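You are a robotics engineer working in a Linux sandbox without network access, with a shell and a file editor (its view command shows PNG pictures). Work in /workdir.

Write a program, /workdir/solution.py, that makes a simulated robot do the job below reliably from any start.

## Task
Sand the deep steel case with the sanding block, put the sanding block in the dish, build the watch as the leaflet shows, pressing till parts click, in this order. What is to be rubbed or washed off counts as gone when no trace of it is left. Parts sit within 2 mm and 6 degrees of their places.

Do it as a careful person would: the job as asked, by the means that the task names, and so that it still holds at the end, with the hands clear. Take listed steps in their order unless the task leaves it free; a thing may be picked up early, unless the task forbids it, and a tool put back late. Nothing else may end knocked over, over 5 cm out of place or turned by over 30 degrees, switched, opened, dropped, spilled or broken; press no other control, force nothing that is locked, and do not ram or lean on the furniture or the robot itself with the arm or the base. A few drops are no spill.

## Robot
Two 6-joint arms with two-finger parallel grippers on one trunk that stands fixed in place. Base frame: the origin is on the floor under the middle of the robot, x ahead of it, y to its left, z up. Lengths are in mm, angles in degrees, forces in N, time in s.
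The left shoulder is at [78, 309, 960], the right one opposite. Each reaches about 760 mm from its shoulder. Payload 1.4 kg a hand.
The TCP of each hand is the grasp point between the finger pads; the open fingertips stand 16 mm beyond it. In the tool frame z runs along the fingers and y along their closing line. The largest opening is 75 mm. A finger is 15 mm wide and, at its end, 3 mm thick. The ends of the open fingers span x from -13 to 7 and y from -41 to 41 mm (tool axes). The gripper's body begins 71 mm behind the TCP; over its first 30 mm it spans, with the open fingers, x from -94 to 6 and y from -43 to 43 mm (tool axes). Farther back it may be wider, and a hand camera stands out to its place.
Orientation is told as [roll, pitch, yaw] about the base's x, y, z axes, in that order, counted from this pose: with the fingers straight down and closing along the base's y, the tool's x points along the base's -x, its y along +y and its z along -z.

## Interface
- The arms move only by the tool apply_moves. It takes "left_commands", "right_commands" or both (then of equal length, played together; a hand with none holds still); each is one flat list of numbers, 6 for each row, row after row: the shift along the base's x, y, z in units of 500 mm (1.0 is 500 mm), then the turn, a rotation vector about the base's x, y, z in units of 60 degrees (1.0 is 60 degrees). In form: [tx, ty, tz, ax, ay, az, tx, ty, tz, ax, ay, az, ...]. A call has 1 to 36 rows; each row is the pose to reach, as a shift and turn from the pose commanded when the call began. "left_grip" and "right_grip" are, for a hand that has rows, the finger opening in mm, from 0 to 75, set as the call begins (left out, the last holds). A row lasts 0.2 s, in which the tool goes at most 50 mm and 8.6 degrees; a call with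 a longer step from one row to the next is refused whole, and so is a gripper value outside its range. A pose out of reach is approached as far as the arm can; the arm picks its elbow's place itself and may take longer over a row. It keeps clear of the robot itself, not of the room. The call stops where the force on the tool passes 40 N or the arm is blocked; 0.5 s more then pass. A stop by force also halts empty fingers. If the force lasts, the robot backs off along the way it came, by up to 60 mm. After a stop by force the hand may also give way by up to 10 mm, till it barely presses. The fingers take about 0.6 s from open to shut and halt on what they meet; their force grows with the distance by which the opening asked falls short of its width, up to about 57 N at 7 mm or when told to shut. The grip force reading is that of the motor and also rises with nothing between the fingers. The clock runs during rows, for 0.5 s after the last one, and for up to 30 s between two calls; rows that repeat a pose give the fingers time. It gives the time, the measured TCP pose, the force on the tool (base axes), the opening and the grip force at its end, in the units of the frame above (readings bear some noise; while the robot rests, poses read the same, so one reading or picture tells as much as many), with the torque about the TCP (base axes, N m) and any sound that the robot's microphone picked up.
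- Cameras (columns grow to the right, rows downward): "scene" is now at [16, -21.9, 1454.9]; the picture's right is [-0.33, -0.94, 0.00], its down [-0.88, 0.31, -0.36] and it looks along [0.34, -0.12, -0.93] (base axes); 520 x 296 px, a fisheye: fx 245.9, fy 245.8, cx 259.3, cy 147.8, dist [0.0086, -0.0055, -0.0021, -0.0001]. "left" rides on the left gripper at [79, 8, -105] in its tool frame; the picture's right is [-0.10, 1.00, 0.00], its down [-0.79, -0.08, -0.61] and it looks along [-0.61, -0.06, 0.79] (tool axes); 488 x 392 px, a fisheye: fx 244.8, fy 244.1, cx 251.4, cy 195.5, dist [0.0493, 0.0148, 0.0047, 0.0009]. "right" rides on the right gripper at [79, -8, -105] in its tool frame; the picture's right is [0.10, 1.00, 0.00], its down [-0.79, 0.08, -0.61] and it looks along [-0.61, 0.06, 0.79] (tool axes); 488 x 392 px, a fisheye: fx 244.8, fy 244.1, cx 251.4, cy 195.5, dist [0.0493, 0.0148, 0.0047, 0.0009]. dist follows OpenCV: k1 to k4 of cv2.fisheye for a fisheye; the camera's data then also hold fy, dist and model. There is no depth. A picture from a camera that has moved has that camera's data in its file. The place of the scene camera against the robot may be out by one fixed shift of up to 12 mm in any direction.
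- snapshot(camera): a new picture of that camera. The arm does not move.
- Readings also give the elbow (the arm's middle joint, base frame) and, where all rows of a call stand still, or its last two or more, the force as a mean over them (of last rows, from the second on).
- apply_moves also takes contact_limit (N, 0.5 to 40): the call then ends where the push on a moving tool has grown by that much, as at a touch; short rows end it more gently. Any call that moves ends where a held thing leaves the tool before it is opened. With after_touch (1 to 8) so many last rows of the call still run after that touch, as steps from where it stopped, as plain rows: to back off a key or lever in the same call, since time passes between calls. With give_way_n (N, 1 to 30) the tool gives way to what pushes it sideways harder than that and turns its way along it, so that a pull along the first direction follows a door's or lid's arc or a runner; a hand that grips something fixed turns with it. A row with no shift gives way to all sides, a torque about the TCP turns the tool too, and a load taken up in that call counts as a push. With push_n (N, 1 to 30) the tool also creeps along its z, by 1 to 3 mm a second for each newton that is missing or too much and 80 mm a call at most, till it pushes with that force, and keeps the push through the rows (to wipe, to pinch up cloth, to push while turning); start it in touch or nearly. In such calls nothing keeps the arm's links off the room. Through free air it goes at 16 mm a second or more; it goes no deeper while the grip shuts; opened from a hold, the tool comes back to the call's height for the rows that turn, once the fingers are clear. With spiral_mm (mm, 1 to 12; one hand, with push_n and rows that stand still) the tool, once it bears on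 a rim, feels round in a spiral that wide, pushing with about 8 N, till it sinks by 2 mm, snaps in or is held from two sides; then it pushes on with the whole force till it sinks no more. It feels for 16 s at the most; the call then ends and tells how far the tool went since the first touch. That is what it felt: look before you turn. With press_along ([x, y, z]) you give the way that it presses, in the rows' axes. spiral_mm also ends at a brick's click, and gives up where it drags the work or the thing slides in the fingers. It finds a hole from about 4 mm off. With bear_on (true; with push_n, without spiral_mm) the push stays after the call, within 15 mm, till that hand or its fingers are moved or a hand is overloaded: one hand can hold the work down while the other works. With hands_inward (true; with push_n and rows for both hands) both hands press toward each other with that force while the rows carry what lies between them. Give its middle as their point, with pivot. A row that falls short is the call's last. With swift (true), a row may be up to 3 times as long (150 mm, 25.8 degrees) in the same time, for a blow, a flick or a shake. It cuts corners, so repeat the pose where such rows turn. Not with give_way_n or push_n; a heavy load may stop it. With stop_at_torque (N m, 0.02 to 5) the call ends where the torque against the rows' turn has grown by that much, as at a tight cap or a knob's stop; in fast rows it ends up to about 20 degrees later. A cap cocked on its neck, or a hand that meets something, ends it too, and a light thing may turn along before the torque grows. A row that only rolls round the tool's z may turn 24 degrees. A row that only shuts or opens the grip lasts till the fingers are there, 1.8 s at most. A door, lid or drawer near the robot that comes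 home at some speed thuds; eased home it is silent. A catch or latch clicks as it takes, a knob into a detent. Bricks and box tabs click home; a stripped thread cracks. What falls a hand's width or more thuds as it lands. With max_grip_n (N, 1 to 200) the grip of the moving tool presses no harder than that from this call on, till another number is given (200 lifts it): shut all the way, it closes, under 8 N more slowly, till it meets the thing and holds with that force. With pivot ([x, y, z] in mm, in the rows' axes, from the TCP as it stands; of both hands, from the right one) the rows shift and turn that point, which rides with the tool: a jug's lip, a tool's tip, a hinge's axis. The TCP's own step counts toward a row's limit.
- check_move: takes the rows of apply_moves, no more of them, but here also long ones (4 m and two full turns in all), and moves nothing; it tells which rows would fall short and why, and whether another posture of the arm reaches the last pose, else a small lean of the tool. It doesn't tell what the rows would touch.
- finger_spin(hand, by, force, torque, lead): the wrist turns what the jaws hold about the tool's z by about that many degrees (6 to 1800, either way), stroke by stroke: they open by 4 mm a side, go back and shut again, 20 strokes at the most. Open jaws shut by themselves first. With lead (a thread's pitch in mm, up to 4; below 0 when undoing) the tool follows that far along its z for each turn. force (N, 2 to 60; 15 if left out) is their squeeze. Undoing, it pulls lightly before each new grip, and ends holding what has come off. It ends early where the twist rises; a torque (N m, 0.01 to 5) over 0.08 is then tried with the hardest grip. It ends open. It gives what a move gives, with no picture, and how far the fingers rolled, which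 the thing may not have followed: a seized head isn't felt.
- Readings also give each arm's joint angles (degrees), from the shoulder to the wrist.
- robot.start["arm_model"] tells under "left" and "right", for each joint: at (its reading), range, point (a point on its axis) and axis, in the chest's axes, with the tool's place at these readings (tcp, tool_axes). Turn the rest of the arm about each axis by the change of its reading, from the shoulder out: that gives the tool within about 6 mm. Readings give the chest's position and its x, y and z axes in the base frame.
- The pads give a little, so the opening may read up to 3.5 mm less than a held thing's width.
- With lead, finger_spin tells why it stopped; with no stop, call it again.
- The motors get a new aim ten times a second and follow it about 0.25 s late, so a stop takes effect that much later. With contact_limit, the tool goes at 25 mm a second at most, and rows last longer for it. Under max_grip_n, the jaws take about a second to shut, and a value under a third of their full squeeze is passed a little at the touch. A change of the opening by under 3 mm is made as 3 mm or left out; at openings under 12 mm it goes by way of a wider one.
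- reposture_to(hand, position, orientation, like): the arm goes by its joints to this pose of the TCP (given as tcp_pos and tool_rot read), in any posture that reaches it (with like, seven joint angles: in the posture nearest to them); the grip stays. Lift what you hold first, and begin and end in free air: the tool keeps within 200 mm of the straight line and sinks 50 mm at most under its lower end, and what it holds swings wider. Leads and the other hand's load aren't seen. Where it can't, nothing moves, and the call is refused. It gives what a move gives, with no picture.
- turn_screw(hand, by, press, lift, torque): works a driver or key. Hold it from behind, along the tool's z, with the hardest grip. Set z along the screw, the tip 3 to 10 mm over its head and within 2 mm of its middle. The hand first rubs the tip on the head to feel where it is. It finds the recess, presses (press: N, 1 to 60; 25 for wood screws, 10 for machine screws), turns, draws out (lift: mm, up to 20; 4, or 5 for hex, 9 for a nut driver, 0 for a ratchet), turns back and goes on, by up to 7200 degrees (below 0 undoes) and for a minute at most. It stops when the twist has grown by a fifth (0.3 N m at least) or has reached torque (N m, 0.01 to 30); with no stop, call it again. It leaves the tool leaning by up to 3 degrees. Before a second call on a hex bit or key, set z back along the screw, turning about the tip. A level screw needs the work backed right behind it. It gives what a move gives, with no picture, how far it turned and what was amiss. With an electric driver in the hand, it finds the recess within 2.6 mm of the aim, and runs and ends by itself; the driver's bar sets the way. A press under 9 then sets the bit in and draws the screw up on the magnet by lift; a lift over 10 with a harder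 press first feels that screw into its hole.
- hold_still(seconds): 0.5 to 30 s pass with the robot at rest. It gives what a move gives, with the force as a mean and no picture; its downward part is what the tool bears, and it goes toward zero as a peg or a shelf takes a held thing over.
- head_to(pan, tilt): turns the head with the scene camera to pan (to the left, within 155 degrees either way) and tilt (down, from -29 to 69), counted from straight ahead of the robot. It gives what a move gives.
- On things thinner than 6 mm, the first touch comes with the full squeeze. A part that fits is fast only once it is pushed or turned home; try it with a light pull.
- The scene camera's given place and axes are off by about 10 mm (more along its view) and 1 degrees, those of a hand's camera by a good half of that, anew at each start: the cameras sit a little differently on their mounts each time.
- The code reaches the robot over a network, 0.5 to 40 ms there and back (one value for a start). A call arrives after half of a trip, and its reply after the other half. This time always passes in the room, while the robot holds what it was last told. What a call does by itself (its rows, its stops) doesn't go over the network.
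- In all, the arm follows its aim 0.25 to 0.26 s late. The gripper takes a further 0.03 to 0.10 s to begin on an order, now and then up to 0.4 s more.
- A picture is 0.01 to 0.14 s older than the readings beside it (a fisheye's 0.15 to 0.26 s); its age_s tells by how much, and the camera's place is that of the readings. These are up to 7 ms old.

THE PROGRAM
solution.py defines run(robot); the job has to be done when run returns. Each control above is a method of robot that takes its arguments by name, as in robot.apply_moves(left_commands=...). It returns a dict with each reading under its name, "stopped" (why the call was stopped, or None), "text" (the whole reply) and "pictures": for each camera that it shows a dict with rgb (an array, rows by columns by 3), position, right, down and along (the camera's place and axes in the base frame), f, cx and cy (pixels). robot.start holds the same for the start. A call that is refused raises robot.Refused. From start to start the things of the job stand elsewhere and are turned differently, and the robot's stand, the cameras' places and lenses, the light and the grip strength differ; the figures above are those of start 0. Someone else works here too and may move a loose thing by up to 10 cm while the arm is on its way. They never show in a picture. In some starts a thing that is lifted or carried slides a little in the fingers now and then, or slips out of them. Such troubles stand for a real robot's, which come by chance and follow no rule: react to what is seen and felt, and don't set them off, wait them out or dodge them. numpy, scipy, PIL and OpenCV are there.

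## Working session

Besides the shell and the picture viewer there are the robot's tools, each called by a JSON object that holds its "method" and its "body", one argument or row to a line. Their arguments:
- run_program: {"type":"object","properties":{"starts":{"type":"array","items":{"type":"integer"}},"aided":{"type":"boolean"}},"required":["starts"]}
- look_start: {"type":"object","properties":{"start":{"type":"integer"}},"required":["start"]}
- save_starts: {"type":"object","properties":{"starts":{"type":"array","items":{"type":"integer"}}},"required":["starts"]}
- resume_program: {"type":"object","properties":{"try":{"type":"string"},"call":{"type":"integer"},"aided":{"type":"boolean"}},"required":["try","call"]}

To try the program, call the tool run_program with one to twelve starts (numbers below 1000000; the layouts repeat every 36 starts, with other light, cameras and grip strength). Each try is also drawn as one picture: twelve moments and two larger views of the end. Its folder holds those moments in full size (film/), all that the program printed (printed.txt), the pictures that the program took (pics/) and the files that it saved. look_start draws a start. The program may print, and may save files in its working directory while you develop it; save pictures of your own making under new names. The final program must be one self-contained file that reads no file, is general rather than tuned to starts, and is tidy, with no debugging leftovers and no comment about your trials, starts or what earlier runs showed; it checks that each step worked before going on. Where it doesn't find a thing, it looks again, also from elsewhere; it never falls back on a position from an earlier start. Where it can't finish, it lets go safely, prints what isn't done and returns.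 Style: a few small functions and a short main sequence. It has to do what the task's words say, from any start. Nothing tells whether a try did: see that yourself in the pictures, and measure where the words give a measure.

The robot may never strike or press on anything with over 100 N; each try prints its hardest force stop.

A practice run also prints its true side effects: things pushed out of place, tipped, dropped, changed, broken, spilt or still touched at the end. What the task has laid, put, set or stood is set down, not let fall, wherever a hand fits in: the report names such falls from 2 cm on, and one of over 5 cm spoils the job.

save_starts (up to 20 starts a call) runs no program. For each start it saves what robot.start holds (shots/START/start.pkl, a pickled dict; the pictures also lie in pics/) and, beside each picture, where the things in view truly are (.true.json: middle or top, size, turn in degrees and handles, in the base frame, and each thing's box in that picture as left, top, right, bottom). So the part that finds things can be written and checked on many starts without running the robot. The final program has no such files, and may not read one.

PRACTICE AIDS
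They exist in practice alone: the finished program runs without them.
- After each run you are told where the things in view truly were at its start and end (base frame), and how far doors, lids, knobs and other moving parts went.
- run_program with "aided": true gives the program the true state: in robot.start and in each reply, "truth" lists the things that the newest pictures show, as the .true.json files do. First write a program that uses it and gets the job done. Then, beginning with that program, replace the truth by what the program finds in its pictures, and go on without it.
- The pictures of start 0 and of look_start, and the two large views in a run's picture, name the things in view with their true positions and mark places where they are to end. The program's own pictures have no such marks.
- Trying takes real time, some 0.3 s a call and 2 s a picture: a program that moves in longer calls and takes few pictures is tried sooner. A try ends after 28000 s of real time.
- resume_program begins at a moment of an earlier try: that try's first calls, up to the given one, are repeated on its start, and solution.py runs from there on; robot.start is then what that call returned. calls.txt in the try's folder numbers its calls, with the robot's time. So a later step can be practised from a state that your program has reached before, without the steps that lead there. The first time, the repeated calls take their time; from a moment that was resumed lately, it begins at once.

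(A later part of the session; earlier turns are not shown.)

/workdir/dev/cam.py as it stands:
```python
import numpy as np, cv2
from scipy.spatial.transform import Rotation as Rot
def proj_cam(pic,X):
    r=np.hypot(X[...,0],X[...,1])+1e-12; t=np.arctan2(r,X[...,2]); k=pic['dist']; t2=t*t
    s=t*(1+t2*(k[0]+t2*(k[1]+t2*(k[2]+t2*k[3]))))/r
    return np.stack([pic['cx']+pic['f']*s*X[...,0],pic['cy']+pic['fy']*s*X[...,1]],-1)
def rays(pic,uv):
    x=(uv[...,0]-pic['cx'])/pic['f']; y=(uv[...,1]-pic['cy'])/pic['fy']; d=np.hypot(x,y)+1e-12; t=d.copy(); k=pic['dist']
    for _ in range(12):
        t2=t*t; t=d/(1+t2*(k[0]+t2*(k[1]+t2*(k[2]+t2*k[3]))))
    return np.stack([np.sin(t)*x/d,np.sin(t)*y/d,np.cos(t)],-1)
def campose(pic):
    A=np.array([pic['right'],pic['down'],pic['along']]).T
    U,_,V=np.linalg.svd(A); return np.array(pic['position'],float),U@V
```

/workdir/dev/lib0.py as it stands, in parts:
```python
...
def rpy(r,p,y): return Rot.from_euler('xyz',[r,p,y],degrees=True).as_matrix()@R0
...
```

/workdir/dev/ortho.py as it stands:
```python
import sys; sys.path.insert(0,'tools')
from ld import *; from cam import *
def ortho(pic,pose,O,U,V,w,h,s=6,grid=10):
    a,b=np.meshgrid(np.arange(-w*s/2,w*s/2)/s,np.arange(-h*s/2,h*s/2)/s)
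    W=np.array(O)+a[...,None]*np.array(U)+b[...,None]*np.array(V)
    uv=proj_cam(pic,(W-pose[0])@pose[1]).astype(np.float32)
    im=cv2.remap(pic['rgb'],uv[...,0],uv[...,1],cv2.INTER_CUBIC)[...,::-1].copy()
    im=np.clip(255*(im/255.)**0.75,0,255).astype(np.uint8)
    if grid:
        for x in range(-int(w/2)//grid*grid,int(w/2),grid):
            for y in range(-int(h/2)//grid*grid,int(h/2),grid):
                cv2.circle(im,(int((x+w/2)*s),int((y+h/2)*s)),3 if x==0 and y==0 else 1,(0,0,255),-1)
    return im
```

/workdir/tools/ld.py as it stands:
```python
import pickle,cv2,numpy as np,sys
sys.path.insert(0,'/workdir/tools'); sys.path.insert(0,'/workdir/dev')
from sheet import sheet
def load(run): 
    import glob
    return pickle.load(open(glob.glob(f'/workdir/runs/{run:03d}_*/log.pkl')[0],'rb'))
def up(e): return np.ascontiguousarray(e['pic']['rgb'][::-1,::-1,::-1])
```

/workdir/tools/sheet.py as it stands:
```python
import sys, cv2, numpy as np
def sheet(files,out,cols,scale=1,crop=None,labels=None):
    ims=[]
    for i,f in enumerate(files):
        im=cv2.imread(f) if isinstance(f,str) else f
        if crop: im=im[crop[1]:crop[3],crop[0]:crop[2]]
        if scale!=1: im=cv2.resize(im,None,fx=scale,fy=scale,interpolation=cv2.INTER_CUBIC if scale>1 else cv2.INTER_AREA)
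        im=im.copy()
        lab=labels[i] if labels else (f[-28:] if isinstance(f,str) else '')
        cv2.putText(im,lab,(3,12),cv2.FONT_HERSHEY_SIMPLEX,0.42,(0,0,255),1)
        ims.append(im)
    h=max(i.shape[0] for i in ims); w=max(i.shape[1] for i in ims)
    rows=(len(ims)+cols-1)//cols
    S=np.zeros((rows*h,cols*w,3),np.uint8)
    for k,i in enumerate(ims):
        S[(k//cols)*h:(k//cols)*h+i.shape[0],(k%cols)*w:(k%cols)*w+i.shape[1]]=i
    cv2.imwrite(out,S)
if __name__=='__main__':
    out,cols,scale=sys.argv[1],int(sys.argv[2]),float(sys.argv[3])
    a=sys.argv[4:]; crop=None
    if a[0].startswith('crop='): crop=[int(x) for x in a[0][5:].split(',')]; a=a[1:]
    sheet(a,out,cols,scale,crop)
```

View /workdir/v/a.png

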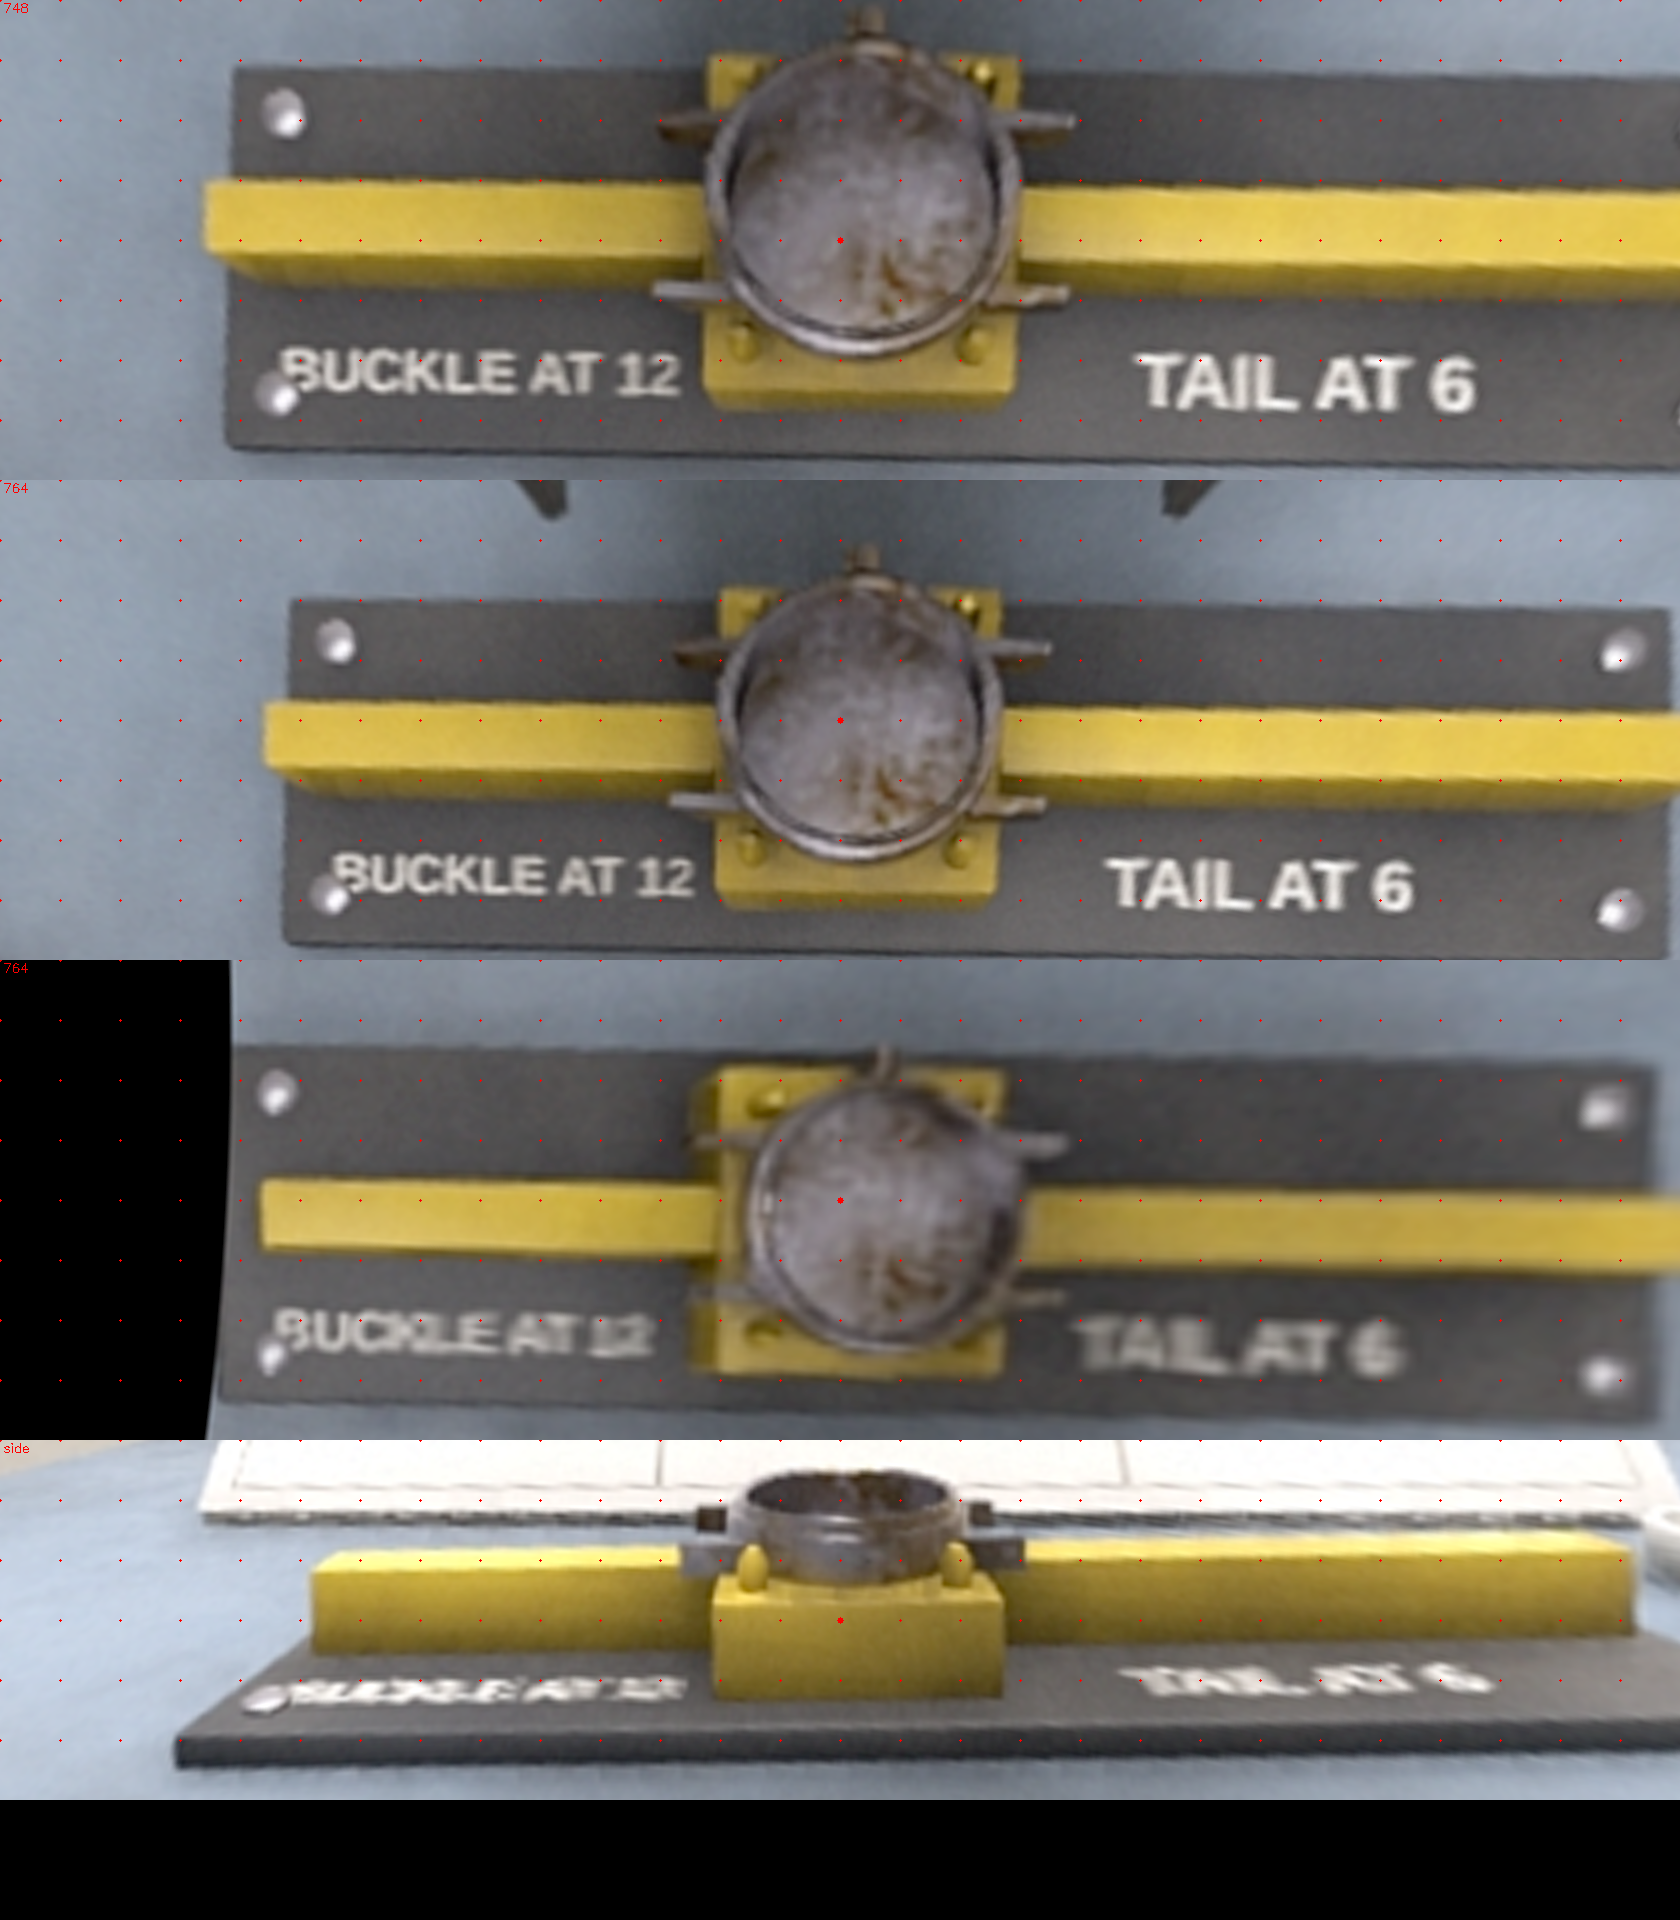

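```bash
cd /workdir; cat > dev/vis.py <<'E'
import numpy as np, cv2
from scipy.spatial.transform import Rotation as Rot
from scipy.ndimage import map_coordinates, gaussian_filter1d
from cam import *
UP=np.array([0,0,1.])
def frame(R=np.eye(3),p=(0,0,0)):
    T=np.eye(4); T[:3,:3]=R; T[:3,3]=p; return T
def vr(v): return Rot.from_rotvec(v,degrees=True).as_matrix()
def rv(R): return Rot.from_matrix(R[:3,:3]).as_rotvec(degrees=True)
def placed(x,y,z,yaw=0): return frame(vr([0,0,yaw]),[x,y,z])
def carry(T,P): return np.asarray(P)@T[:3,:3].T+T[:3,3]
inv=np.linalg.inv
def box(x0,x1,y0,y1): return np.array([[x0,y0],[x1,y0],[x1,y1],[x0,y1]],float)
def circle(r,x=0,y=0,n=60):
    a=np.arange(n)*2*np.pi/n; r=r/np.cos(np.pi/n); return np.c_[x+r*np.cos(a),y+r*np.sin(a)]
def prism(outline,z0,z1,colour,gap=2.5,ns=None):
    """rows: point, tangent, normal A, normal B, colour"""
    rows=[]
    for k,(a,b) in enumerate(zip(outline,np.roll(outline,-1,0))):
        l=np.linalg.norm(b-a); t=np.r_[(b-a)/l,0]; o=np.cross(t,UP)
        n=ns[k] if ns else max(1,round(l/gap))
        for s in (np.arange(n)+.5)/n:
            q=a+s*(b-a)
            rows+=[[*q,z1,*t,*UP,*o,*colour],[*q,z0,*t,*o,*-UP,*colour]]
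        c=np.r_[a-outline[k-1],0]; c/=np.linalg.norm(c)
        if c@t<.5 and z1-z0>5:
            rows+=[[*a,z0+s*(z1-z0),*UP,*o,*np.cross(c,UP),*colour] for s in (.25,.42,.58,.75)]
    return np.array(rows)
def hull_mask(pic,solids,grow=2):
    m=np.zeros(pic['rgb'].shape[:2],np.uint8)
    for X in solids:
        cv2.fillConvexPoly(m,cv2.convexHull(np.round(proj_cam(pic,X)).astype(np.int32)),1)
    return cv2.dilate(m,np.ones((2*grow+1,)*2))
def find_edges(pic,model,T,reach,hidden=None):
    P=carry(T,model[:,:3]); t,A,B=(model[:,i:i+3]@T[:3,:3].T for i in (3,6,9))
    uv=proj_cam(pic,P); h,w=pic['rgb'].shape[:2]
    ok=((A*P).sum(1)*(B*P).sum(1)<0)&(uv[:,0]>4)&(uv[:,0]<w-5)&(uv[:,1]>4)&(uv[:,1]<h-5)
    if hidden is not None: ok[ok]=hidden[np.round(uv[ok,1]).astype(int),np.round(uv[ok,0]).astype(int)]==0
    idx=np.flatnonzero(ok); P,t,A,B,uv=P[ok],t[ok],A[ok],B[ok],uv[ok]
    al=proj_cam(pic,P+.1*t)-uv; al/=np.linalg.norm(al,axis=1)[:,None]+1e-12
    n=al[:,::-1]*[1,-1]; n*=np.sign(((proj_cam(pic,P+.1*(A+B))-uv)*n).sum(1))[:,None]
    s=np.arange(-reach-1.5,reach+1.6,.5)
    g=uv[:,None,None]+s[None,:,None,None]*n[:,None,None]+np.array([-1.3,0,1.3])[None,None,:,None]*al[:,None,None]
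    g=g.reshape(len(uv),-1,2).astype(np.float32)
    if len(uv)==0: return idx,uv,n,np.zeros(0)
    prof=cv2.remap(pic['rgb'].astype(np.float32),g[...,0],g[...,1],cv2.INTER_CUBIC,borderMode=cv2.BORDER_REPLICATE).reshape(len(uv),len(s),3,3).mean(2)
    d=-2*gaussian_filter1d(prof,1.0,axis=1,order=1,mode='nearest')
    col=model[ok,12:15]
    e=np.where(col.any(1)[:,None],np.einsum('nsc,nc->ns',d,col),np.linalg.norm(d,axis=2)/1.7)
    peak=np.zeros_like(e); peak[:,2:-2]=np.where((e[:,2:-2]>=e[:,1:-3])&(e[:,2:-2]>e[:,3:-1]),e[:,2:-2],0)
    k=np.clip(np.argmax(np.sqrt(np.maximum(peak,0))*np.exp(-.5*(s/reach)**2),1),2,len(s)-3); r=np.arange(len(k))
    a,b,c=e[r,k-1],e[r,k],e[r,k+1]
    off=s[k]+.5*np.clip(.5*(a-c)/np.minimum(a-2*b+c,-1e-6),-1,1)
    return idx,uv+off[:,None]*n,n,np.maximum(peak[r,k],0)
def nudge(T,x): return frame(vr(x[3:])@T[:3,:3],T[:3,3]+x[:3])
def fit(pic,model,T,sig=(10,10,10,3,3,3),reaches=(12,8,5,3,2,2),hidden=None):
    x=np.zeros(6); sig=np.array(sig,float); T0=T
    def at(x): return T0@frame(vr(x[3:]),x[:3])
    for reach in reaches:
        idx,uv,n,st=find_edges(pic,model,at(x),reach,hidden(at(x)) if hidden else None)
        w0=np.clip(st/8,0,1)**2
        def res(x): return ((proj_cam(pic,carry(at(x),model[idx,:3]))-uv)*n).sum(1)
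        for it in range(4):
            r=res(x); J=np.array([(res(x+1e-3*e)-r)/1e-3 for e in np.eye(6)]).T
            c=.25*reach; w=w0/(1+(r/c)**2)**2/(c*2)**2
            x=x-np.linalg.solve(J.T@(w[:,None]*J)+np.diag(sig**-2),J.T@(w*r)+x/sig**2)
    r=res(x)
    return at(x),np.mean((abs(r)<.8)&(st>3)) if len(r) else 0,(idx,uv,r,st)
def draw(pic,model,T,info,scale=4,pad=15):
    idx,uv,r,st=info; q=proj_cam(pic,carry(T,model[idx,:3]))
    im=cv2.resize(np.clip(255*(pic['rgb'][...,::-1]/255.)**.75,0,255).astype(np.uint8),None,fx=scale,fy=scale,interpolation=cv2.INTER_CUBIC)
    for a,rr,s in zip(q,r,st): cv2.circle(im,tuple(np.round((a+.5)*scale-.5).astype(int)),1,(0,255,0) if abs(rr)<.8 and s>3 else (0,0,255),-1)
    lo=np.maximum(q.min(0)-pad,0)*scale; hi=(q.max(0)+pad)*scale
    return im[int(lo[1]):int(hi[1]),int(lo[0]):int(hi[0])][::-1,::-1].copy()
def calibrate(pics,Ts,build,par,free,hidden,reaches=(5,4,3,2,2,2),psig=1.0,anchor=None,fixpose=False):
    """joint fit of the poses and the model's dimensions"""
    from scipy.optimize import least_squares
    par=dict(par); p0=np.array([par[k] for k in free]); Ts=list(Ts)
    for reach in reaches:
        M=build(par); dM=[]
        for k in free: dM.append((build({**par,k:par[k]+1e-3})[:,:3]-M[:,:3])/1e-3)
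        obs=[find_edges(p,M,T,reach,hidden(p,T)) for p,T in zip(pics,Ts)]
        nf=len(free); x=np.zeros(nf+6*len(pics)); dM=np.array(dM); cur=np.array([par[k] for k in free])
        for it in range(4):
            H=np.zeros((len(x),)*2); g=np.zeros(len(x)); R=[]
            for i,(p,T,(idx,uv,n,st)) in enumerate(zip(pics,Ts,obs)):
                sel=np.r_[np.arange(nf),nf+6*i+np.arange(6)]
                def res(y): return ((proj_cam(p,carry(T@frame(vr(y[nf+3:]),y[nf:nf+3]),M[idx,:3]+np.einsum('k,knc->nc',y[:nf],dM[:,idx])))-uv)*n).sum(1)
                y=x[sel]; r=res(y); J=np.array([(res(y+1e-3*e)-r)/1e-3 for e in np.eye(len(y))]).T
                c=.25*reach; w=np.clip(st/8,0,1)**2/(1+(r/c)**2)**2/(c*2)**2
                H[np.ix_(sel,sel)]+=J.T@(w[:,None]*J); g[sel]+=J.T@(w*r); R.append(r[st>3])
            pr=np.r_[np.full(nf,psig**-2),np.full(len(x)-nf,1e6 if fixpose else 1e-2)]
            off=np.r_[cur-p0,np.zeros(len(x)-nf)]
            x-=np.linalg.solve(H+np.diag(pr),g+pr*(x+off))
        for k,v in zip(free,x): par[k]+=v
        Ts=[T@frame(vr(y[3:]),y[:3]) for T,y in zip(Ts,x[nf:].reshape(-1,6))]
    R=np.concatenate(R); print('mad',np.median(abs(R)),'inl',np.mean(abs(R)<.8))
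    return par,Ts
E
cat > dev/cal1.py <<'E'
import sys; sys.path[:0]=['tools','dev']
from ld import *; from vis import *
L=load(4); B=pickle.load(open('dev/ba4.pkl','rb'))
Y=(.5,.5,-1); D=(0,0,-1)
par=dict(px=31.,py0=-148.,py1=105.,pz=6.,bx=24.,by=23.,bz=22.,rx=5.,ry0=-140.,ry1=98.,rz=23.5)
def build(p):
    return np.vstack([prism(box(-p['px'],p['px'],p['py0'],p['py1']),0,p['pz'],D,ns=[12,60,12,60]),
      prism(box(-p['bx'],p['bx'],-p['by'],p['by']),p['pz'],p['bz'],Y,ns=[20]*4),
      prism(box(-p['rx'],p['rx'],p['ry0'],p['ry1']),p['pz'],p['rz'],Y,ns=[4,90,4,90])])
idx=list(range(7,25))
gs=np.max([L[i]['pic']['rgb'].max(2) for i in range(7,38)],0)
grip=cv2.dilate((gs<125).astype(np.uint8),np.ones((7,7)))
def hid(pic,T):
    c=circle(23); return hull_mask(pic,[carry(T,np.r_[np.c_[c,np.full(60,22)],np.c_[c,np.full(60,33)]])],1)|grip
pics=[L[i]['pic'] for i in idx]; Ts=[]
for i in idx:
    T=inv(frame(B[i][1],B[i][0]))@placed(470,96.5,742,-1)
    T,q,info=fit(L[i]['pic'],build(par),T,hidden=lambda T:hid(L[i]['pic'],T)); Ts.append(T)
par,Ts=calibrate(pics,Ts,build,par,[k for k in par if k!='bz'],hid,reaches=(8,6,4,3,2,2),psig=3)
print({k:round(float(v),2) for k,v in par.items()})
ims=[]
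for i,T in zip(idx,Ts):
    T,q,info=fit(L[i]['pic'],build(par),T,reaches=(2,2),hidden=lambda T:hid(L[i]['pic'],T))
    C=placed(472,100,740)@inv(T); p,R=campose(L[i]['pic'])
    print(i,round(q,2),np.round(C[:3,3]-p,1),np.round(rv(C[:3,:3]@R.T),1))
    if i in (8,18,19,14): ims.append(draw(L[i]['pic'],build(par),T,info,2.4))
sheet(ims,'v/a.png',2,1,labels=['']*4)
pickle.dump((par,dict(zip(idx,Ts))),open('dev/holder4.pkl','wb'))
E
time python3 dev/cal1.py
```

```text
mad 0.12065615388444906 inl 0.9340406719717065
{'px': 32.21, 'py0': -146.74, 'py1': 106.03, 'pz': 6.35, 'bx': 25.09, 'by': 23.08, 'bz': 22.0, 'rx': 5.03, 'ry0': -140.2, 'ry1': 99.28, 'rz': 22.23}
7 0.95 [-5.5 -5.6 -6. ] [ 1.7 -2.   1.4]
8 0.95 [-3.1 -6.8 -6.2] [ 1.7 -1.7  1.2]
9 0.92 [-4.4 -6.7 -6.6] [ 1.8 -2.   1.1]
10 0.93 [-7.1 -3.5 -4.4] [ 1.8 -1.9  1.7]
11 0.8 [-9.   1.4 -3.3] [ 1.4 -2.5  1.4]
12 0.91 [ 1.5  4.5 -1.6] [1.3 0.7 1.4]
13 0.98 [-12.2   1.7  -2.7] [ 1.1 -2.5  1.2]
14 0.92 [-0.6 -4.6 -7.6] [ 1.4 -1.7  1.3]
15 0.91 [ 1.3 -2.3 -8.3] [ 1.5 -1.9  1.5]
16 0.92 [-1.8 -4.  -8.2] [ 1.  -1.9  1.9]
17 0.88 [ -3.7  -3.6 -10.6] [ 0.5 -2.2  1.5]
18 0.79 [ 2.1 -2.9 -5.7] [ 0.2 -1.1  1.6]
19 0.86 [-7.  -3.7 -4.4] [ 1.1 -0.8  1.8]
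20 0.76 [ 4.1 -1.5 -7.6] [ 0.6 -2.2  1.5]
21 0.92 [-3.6 -4.9 -6.2] [ 1.4 -1.6  1.5]
22 0.93 [-2.9 -7.  -7.6] [ 1.5 -1.9  1.4]
23 0.88 [-9.1  0.1 -2.3] [ 1.6 -1.9  1.4]
24 0.88 [-9.  -0.9 -3.2] [ 1.4 -2.3  1.4]
real	0m2.583s
user	0m2.650s
sys	0m0.088s
```

View /workdir/v/a.png

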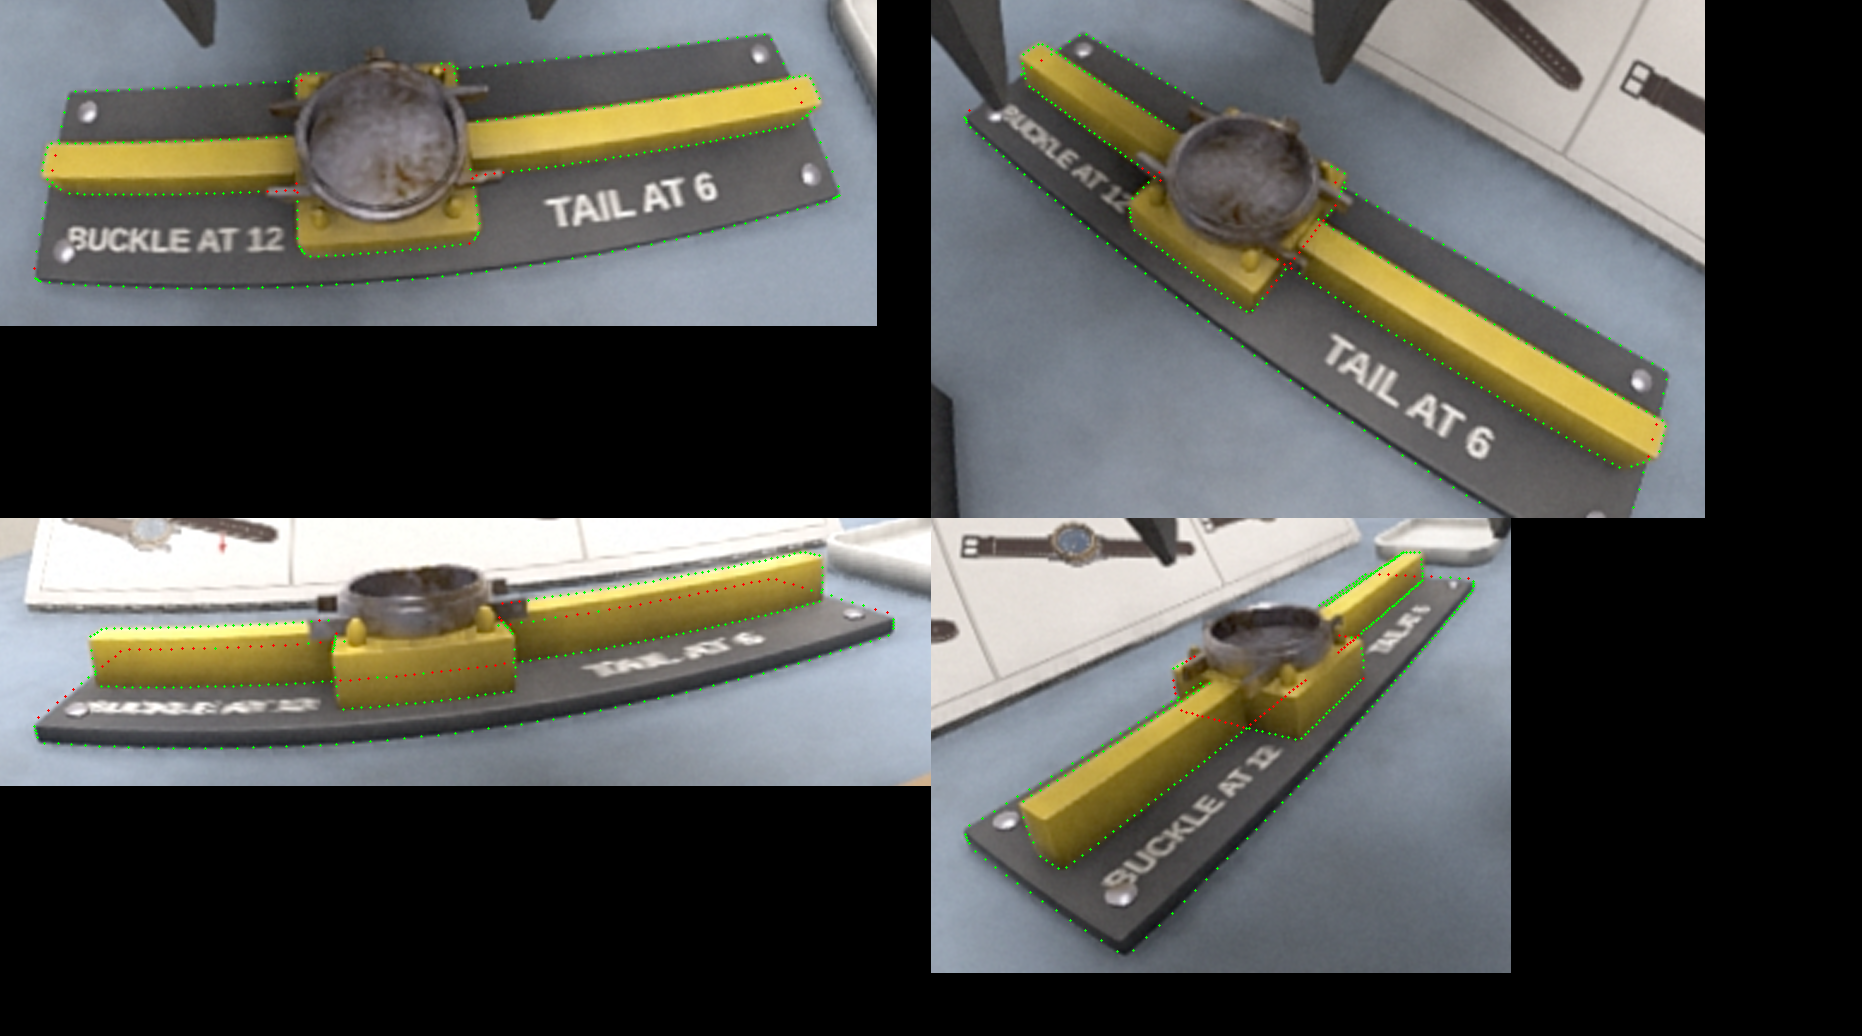

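```bash
cd /workdir; python3 - <<'E'
import sys; sys.path[:0]=['tools','dev']
from ld import *
L=load(4)
def c(i,x,y,w=90,h=90):
    im=up(L[i])[y-h//2:y+h//2,x-w//2:x+w//2]; return np.clip(255*(im/255.)**.5,0,255).astype(np.uint8)
ims=[c(20,155,190),c(20,310,180),c(5,232,190),c(3,235,190),c(38,210,295),c(41,215,280),c(39,215,305),c(39,170,270),c(40,190,285)]
sheet(ims,'v/a.png',3,5.5,labels=list('123456789'))
E
```

```text
(no output)
```

View /workdir/v/a.png

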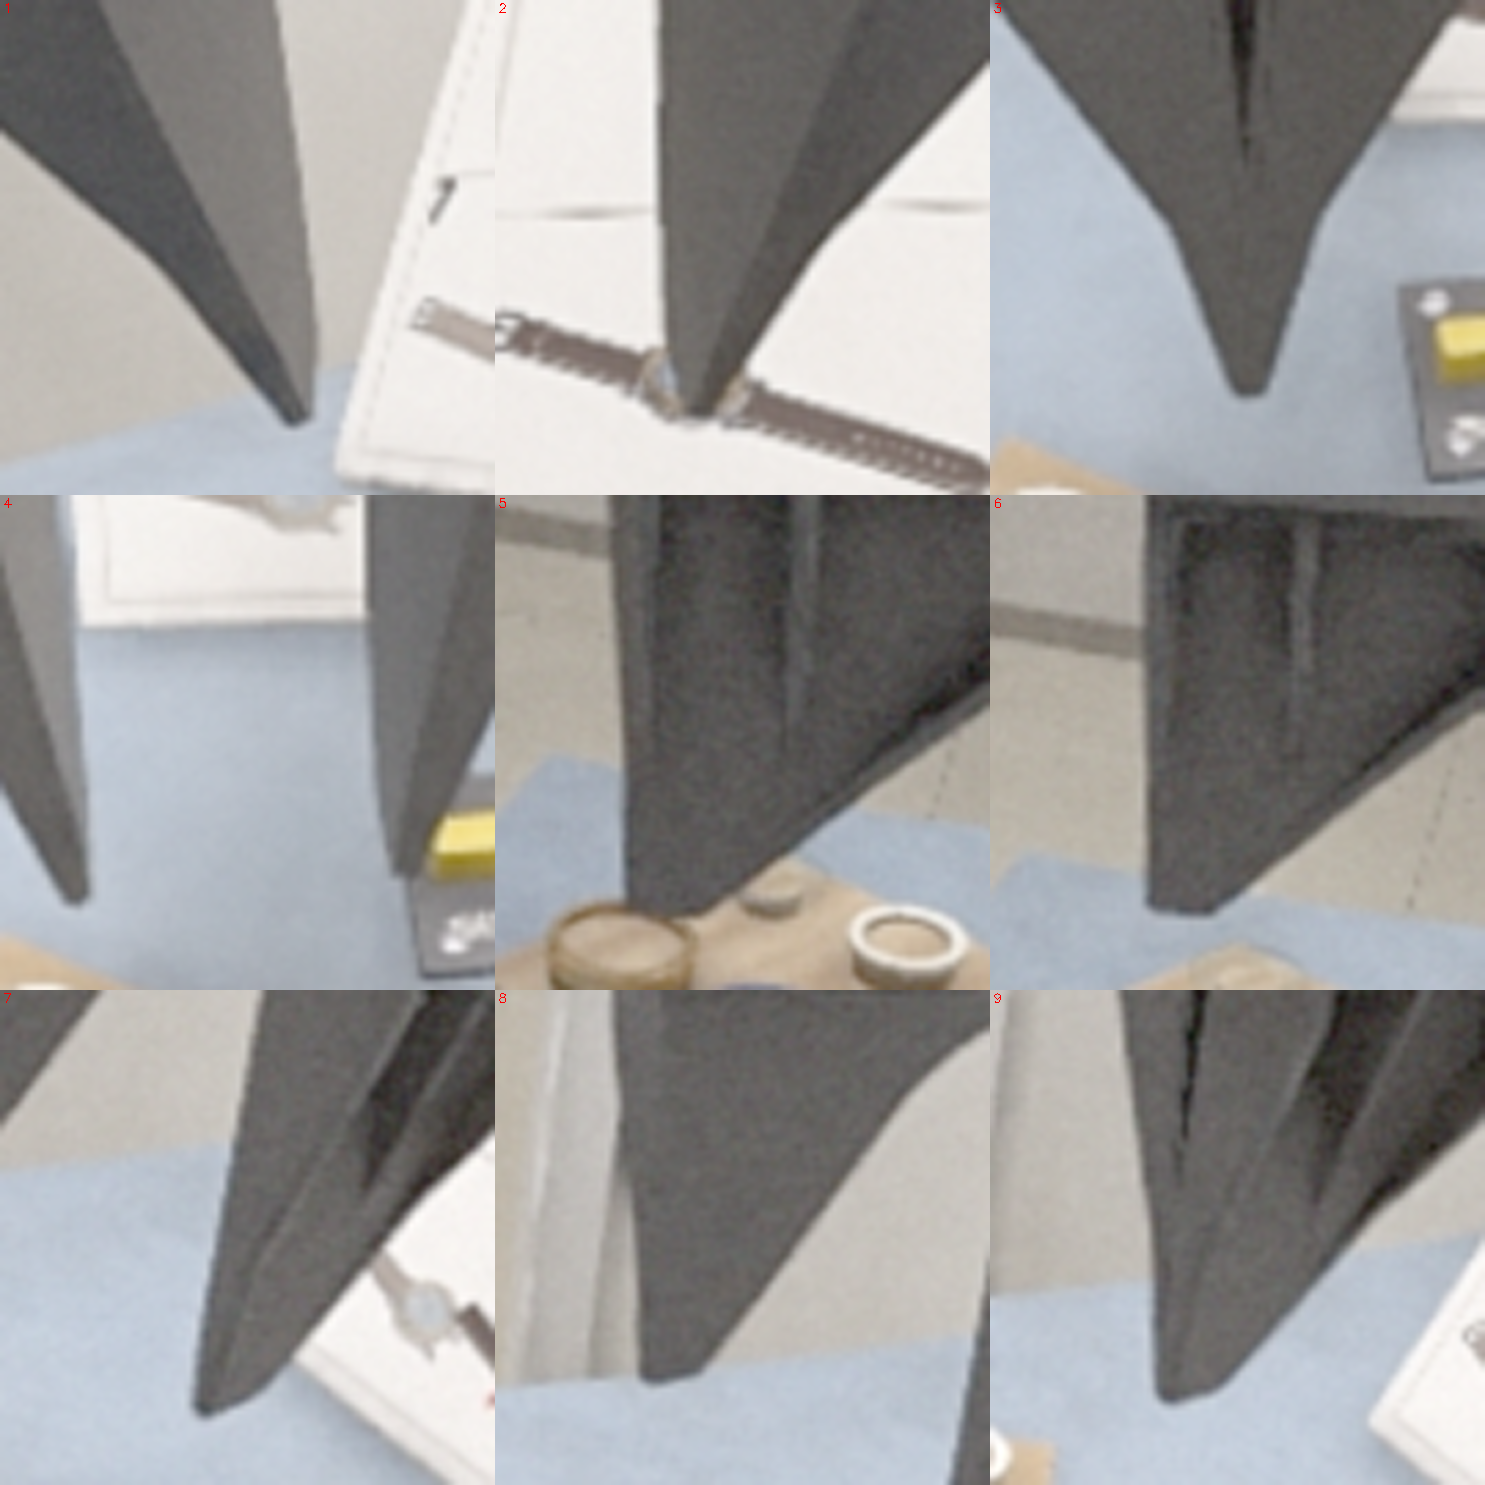

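```bash
cd /workdir; cat > dev/cal2.py <<'E'
import sys; sys.path[:0]=['tools','dev']
from ld import *; from vis import *
from lib0 import rpy
L=load(4)
DK=(-.33,-.33,-.33)
def line(p,q,out,colour,n,view=np.array([-.5,0,.86])):
    p,q,out=map(np.array,(p,q,out)); t=(q-p)/np.linalg.norm(q-p); o=np.cross(t,view); o*=np.sign(o@out)/np.linalg.norm(o)
    return np.array([[*(p+s*(q-p)),*t,*(o*.3-view),*(o*.3+view),*colour] for s in (np.arange(n)+.5)/n])
par=dict(t0=1.7,t1=6.,z1=-3.,t2=20.,z2=-30.,xb=-2.,xc=-30.,zc=-12.,yc=0.,x2=6.5,y0=0.)
def fingers(p,w):
    out=[]
    for s in (1,-1):
        f=lambda x,y,z:(x,s*(w/2+y),z)
        out+=[line(f(6.5,p['t0'],16),f(6.5,p['t1'],p['z1']),(0,s,0),DK,12),line(f(6.5,p['t1'],p['z1']),f(p['x2'],p['t2'],p['z2']),(0,s,0),DK,20),
              line(f(6.5,p['y0']+.3,16),f(6.5,p['t0']-.3,16),(0,0,1),DK,4)]
        if w>25: out+=[line(f(6.5,p['y0'],16),f(p['xb'],p['y0'],16),(0,-s,0),DK,5),line(f(p['xb'],p['y0'],16),f(p['xc'],p['yc'],p['zc']),(0,-s,0),DK,20)]
    return np.vstack(out)
def nominal(pic,rd,side):
    return inv(frame(*campose(pic)[::-1]))@frame(rpy(*rd[side+'_tool_rot']),rd[side+'_tcp_pos'])
if __name__=='__main__':
    from scipy.optimize import least_squares
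    groups=[[(L[i]['pic'],L[i]['read']['left_grip_width']) for i in (0,1,2,3,4,5,20,18,30)],[(L[i]['pic'],L[i]['read']['right_grip_width']) for i in (55,56,57,58,59,60,40)]]
    T0=[nominal(L[0]['pic'],L[0]['read'],'left'),nominal(L[55]['pic'],L[55]['read'],'right')]
    for s in range(1,13):
        st=pickle.load(open(f'shots/{s}/start.pkl','rb'))
        for side in ('left','right'):
            groups.append([(st['pictures'][side],75.)]); T0.append(nominal(st['pictures'][side],st,side))
    print(np.round(inv(T0[0]),3),np.round(inv(T0[1]),3))
    Ts=[fit(g[0][0],fingers(par,75),T,sig=(4,4,4,.7,.7,.7),reaches=(16,12,8,5,3,2))[0] for g,T in zip(groups,T0)]
    free=[k for k in par if k not in('z2','zc')]
    x=np.r_[[par[k] for k in free],np.concatenate([np.r_[(inv(a)@b)[:3,3],rv(inv(a)@b)] for a,b in zip(T0,Ts)])]; nf=len(free); x0=x.copy()
    def un(x): return {**par,**dict(zip(free,x))},[T@frame(vr(y[3:]),y[:3]) for T,y in zip(T0,x[nf:].reshape(-1,6))]
    for reach in (5,3,2,2):
        p,Ts=un(x); obs=[[find_edges(pic,fingers(p,w),T,reach) for pic,w in g] for g,T in zip(groups,Ts)]
        def res(x):
            p,Ts=un(x); R=[]; M={w:fingers(p,w) for w in {w for g in groups for _,w in g}}
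            for g,T,o in zip(groups,Ts,obs):
                for (pic,w),(idx,uv,n,st) in zip(g,o):
                    r=((proj_cam(pic,carry(T,M[w][idx,:3]))-uv)*n).sum(1)*np.clip(st/8,0,1); c=reach/4
                    R.append(np.sign(r)*np.sqrt(np.log1p((r/c)**2))*c/.4)
            return np.r_[np.concatenate(R),(x[nf:].reshape(-1,6)/[4,4,4,.5,.5,.5]).ravel(),(x-x0)[:nf]/10]
        sol=least_squares(res,x,max_nfev=4); x=sol.x
    p,Ts=un(x); print({k:round(float(v),2) for k,v in p.items()},np.median(abs(sol.fun))*.4)
    E=np.array([np.r_[(inv(b)[:3,3]-inv(a)[:3,3]),rv(inv(b)@a)] for a,b in zip(T0,Ts)]); print(np.round(E[:6],2),np.round(E.mean(0),2),np.round(E.std(0),2))
    ims=[]
    for gi,k in ((0,0),(0,3),(1,0),(3,0)):
        pic,w=groups[gi][k]; T,q,info=fit(pic,fingers(p,w),Ts[gi],sig=[1e-3]*6,reaches=(2,)); ims.append(draw(pic,fingers(p,w),T,info,3,8))
    sheet(ims,'v/a.png',2,1,labels=['']*4)
    pickle.dump((p,Ts[:2]),open('dev/fing4.pkl','wb'))
E
time python3 dev/cal2.py
```

```text
[[-9.90000e-02 -7.87000e-01 -6.09000e-01  7.83890e+01]
 [ 9.95000e-01 -7.90000e-02 -6.00000e-02  7.99100e+00]
 [-1.00000e-03 -6.12000e-01  7.91000e-01 -1.04951e+02]
 [ 0.00000e+00  0.00000e+00  0.00000e+00  1.00000e+00]] [[ 9.60000e-02 -7.87000e-01 -6.09000e-01  7.93450e+01]
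 [ 9.95000e-01  7.60000e-02  5.90000e-02 -7.66100e+00]
 [ 0.00000e+00 -6.12000e-01  7.91000e-01 -1.03841e+02]
 [ 0.00000e+00  0.00000e+00  0.00000e+00  1.00000e+00]]
{'t0': 2.62, 't1': 7.39, 'z1': -10.86, 't2': 15.12, 'z2': -30.0, 'xb': -5.57, 'xc': -29.97, 'zc': -12.0, 'yc': 0.68, 'x2': 6.65, 'y0': -0.07} 0.10187003343379086
[[-0.19 -2.8   7.39 -0.24  0.44 -0.26]
 [ 3.58  1.03 -1.7  -0.13 -0.23 -0.23]
 [-1.77 -0.43  4.36 -0.5   0.13  0.28]
 [ 1.87 -0.74  7.48 -0.1  -0.13  0.06]
 [ 6.3   1.57 -0.78 -0.24  0.06 -0.17]
 [ 1.6  -3.72  7.99  0.16  0.37  0.05]] [ 0.77 -0.79  2.19 -0.11  0.08 -0.09] [3.88 2.77 4.27 0.42 0.39 0.3 ]
real	0m25.533s
user	0m28.289s
sys	0m0.248s
```

View /workdir/v/a.png

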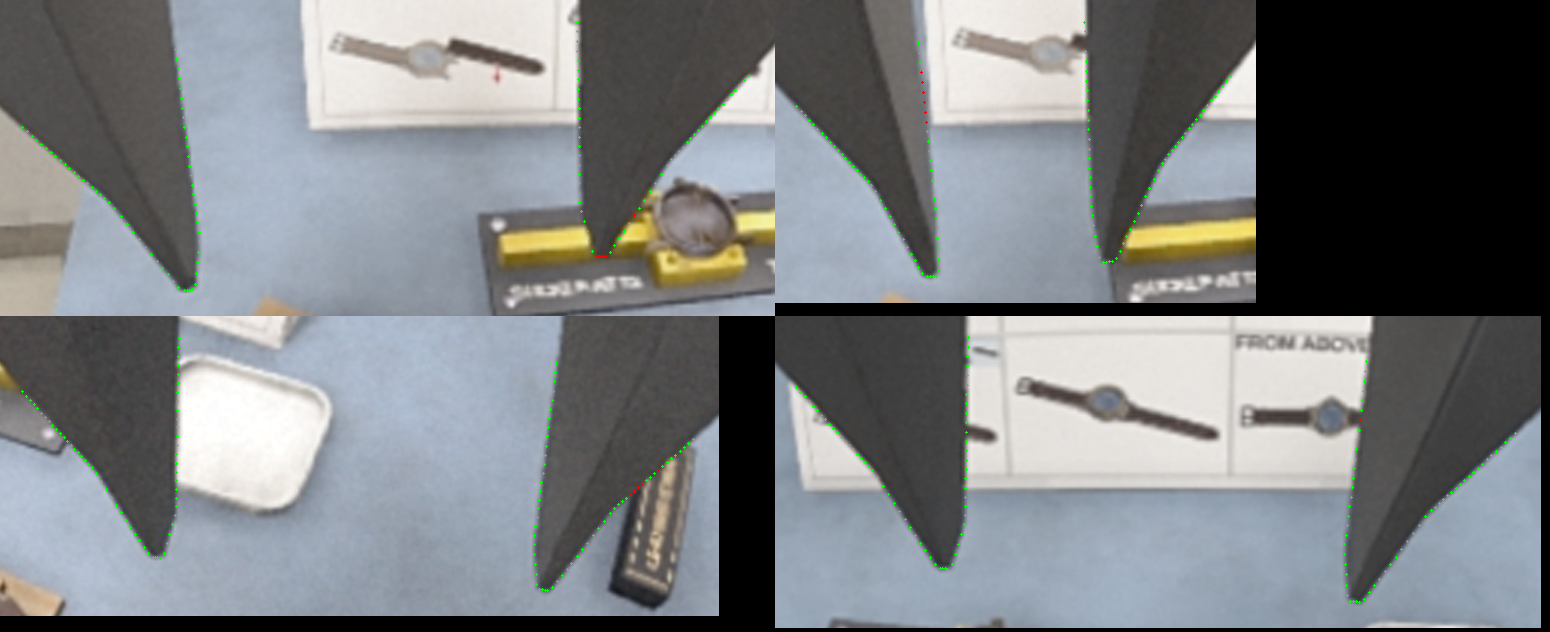

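```bash
cd /workdir
python3 - <<'E'
import sys; sys.path[:0]=['tools','dev']
from ortho import *; from vis import *
L=load(4); B=pickle.load(open('dev/ba4.pkl','rb')); par,Ts=pickle.load(open('dev/holder4.pkl','rb'))
def hp(i): C=inv(Ts[i]); return C[:3,3],C[:3,:3]
ims=[ortho(L[18]['pic'],hp(18),[0,0,25],[0,-1,0],[0,0,-1],70,40,12,5),ortho(L[20]['pic'],hp(20),[0,0,25],[.5,-.866,0],[0,0,-1],70,40,12,5),
 ortho(L[8]['pic'],hp(8),[0,0,33],[0,-1,0],[-1,0,0],70,60,12,5),ortho(L[11]['pic'],hp(11),[0,0,33],[0,-1,0],[-1,0,0],70,60,12,5)]
def c(i,x,y,w=140,h=80):
    im=up(L[i])[y-h//2:y+h//2,x-w//2:x+w//2]; return cv2.resize(np.clip(255*(im/255.)**.7,0,255).astype(np.uint8),None,fx=6,fy=6,interpolation=cv2.INTER_CUBIC)
sheet(ims[:2]+[c(31,230,275),c(32,300,295),c(33,215,268),c(34,255,300)],'v/a.png',2,1,labels=['']*6)
sheet(ims[2:],'v/b.png',2,1,labels=['']*6)
E
```

```text
(no output)
```

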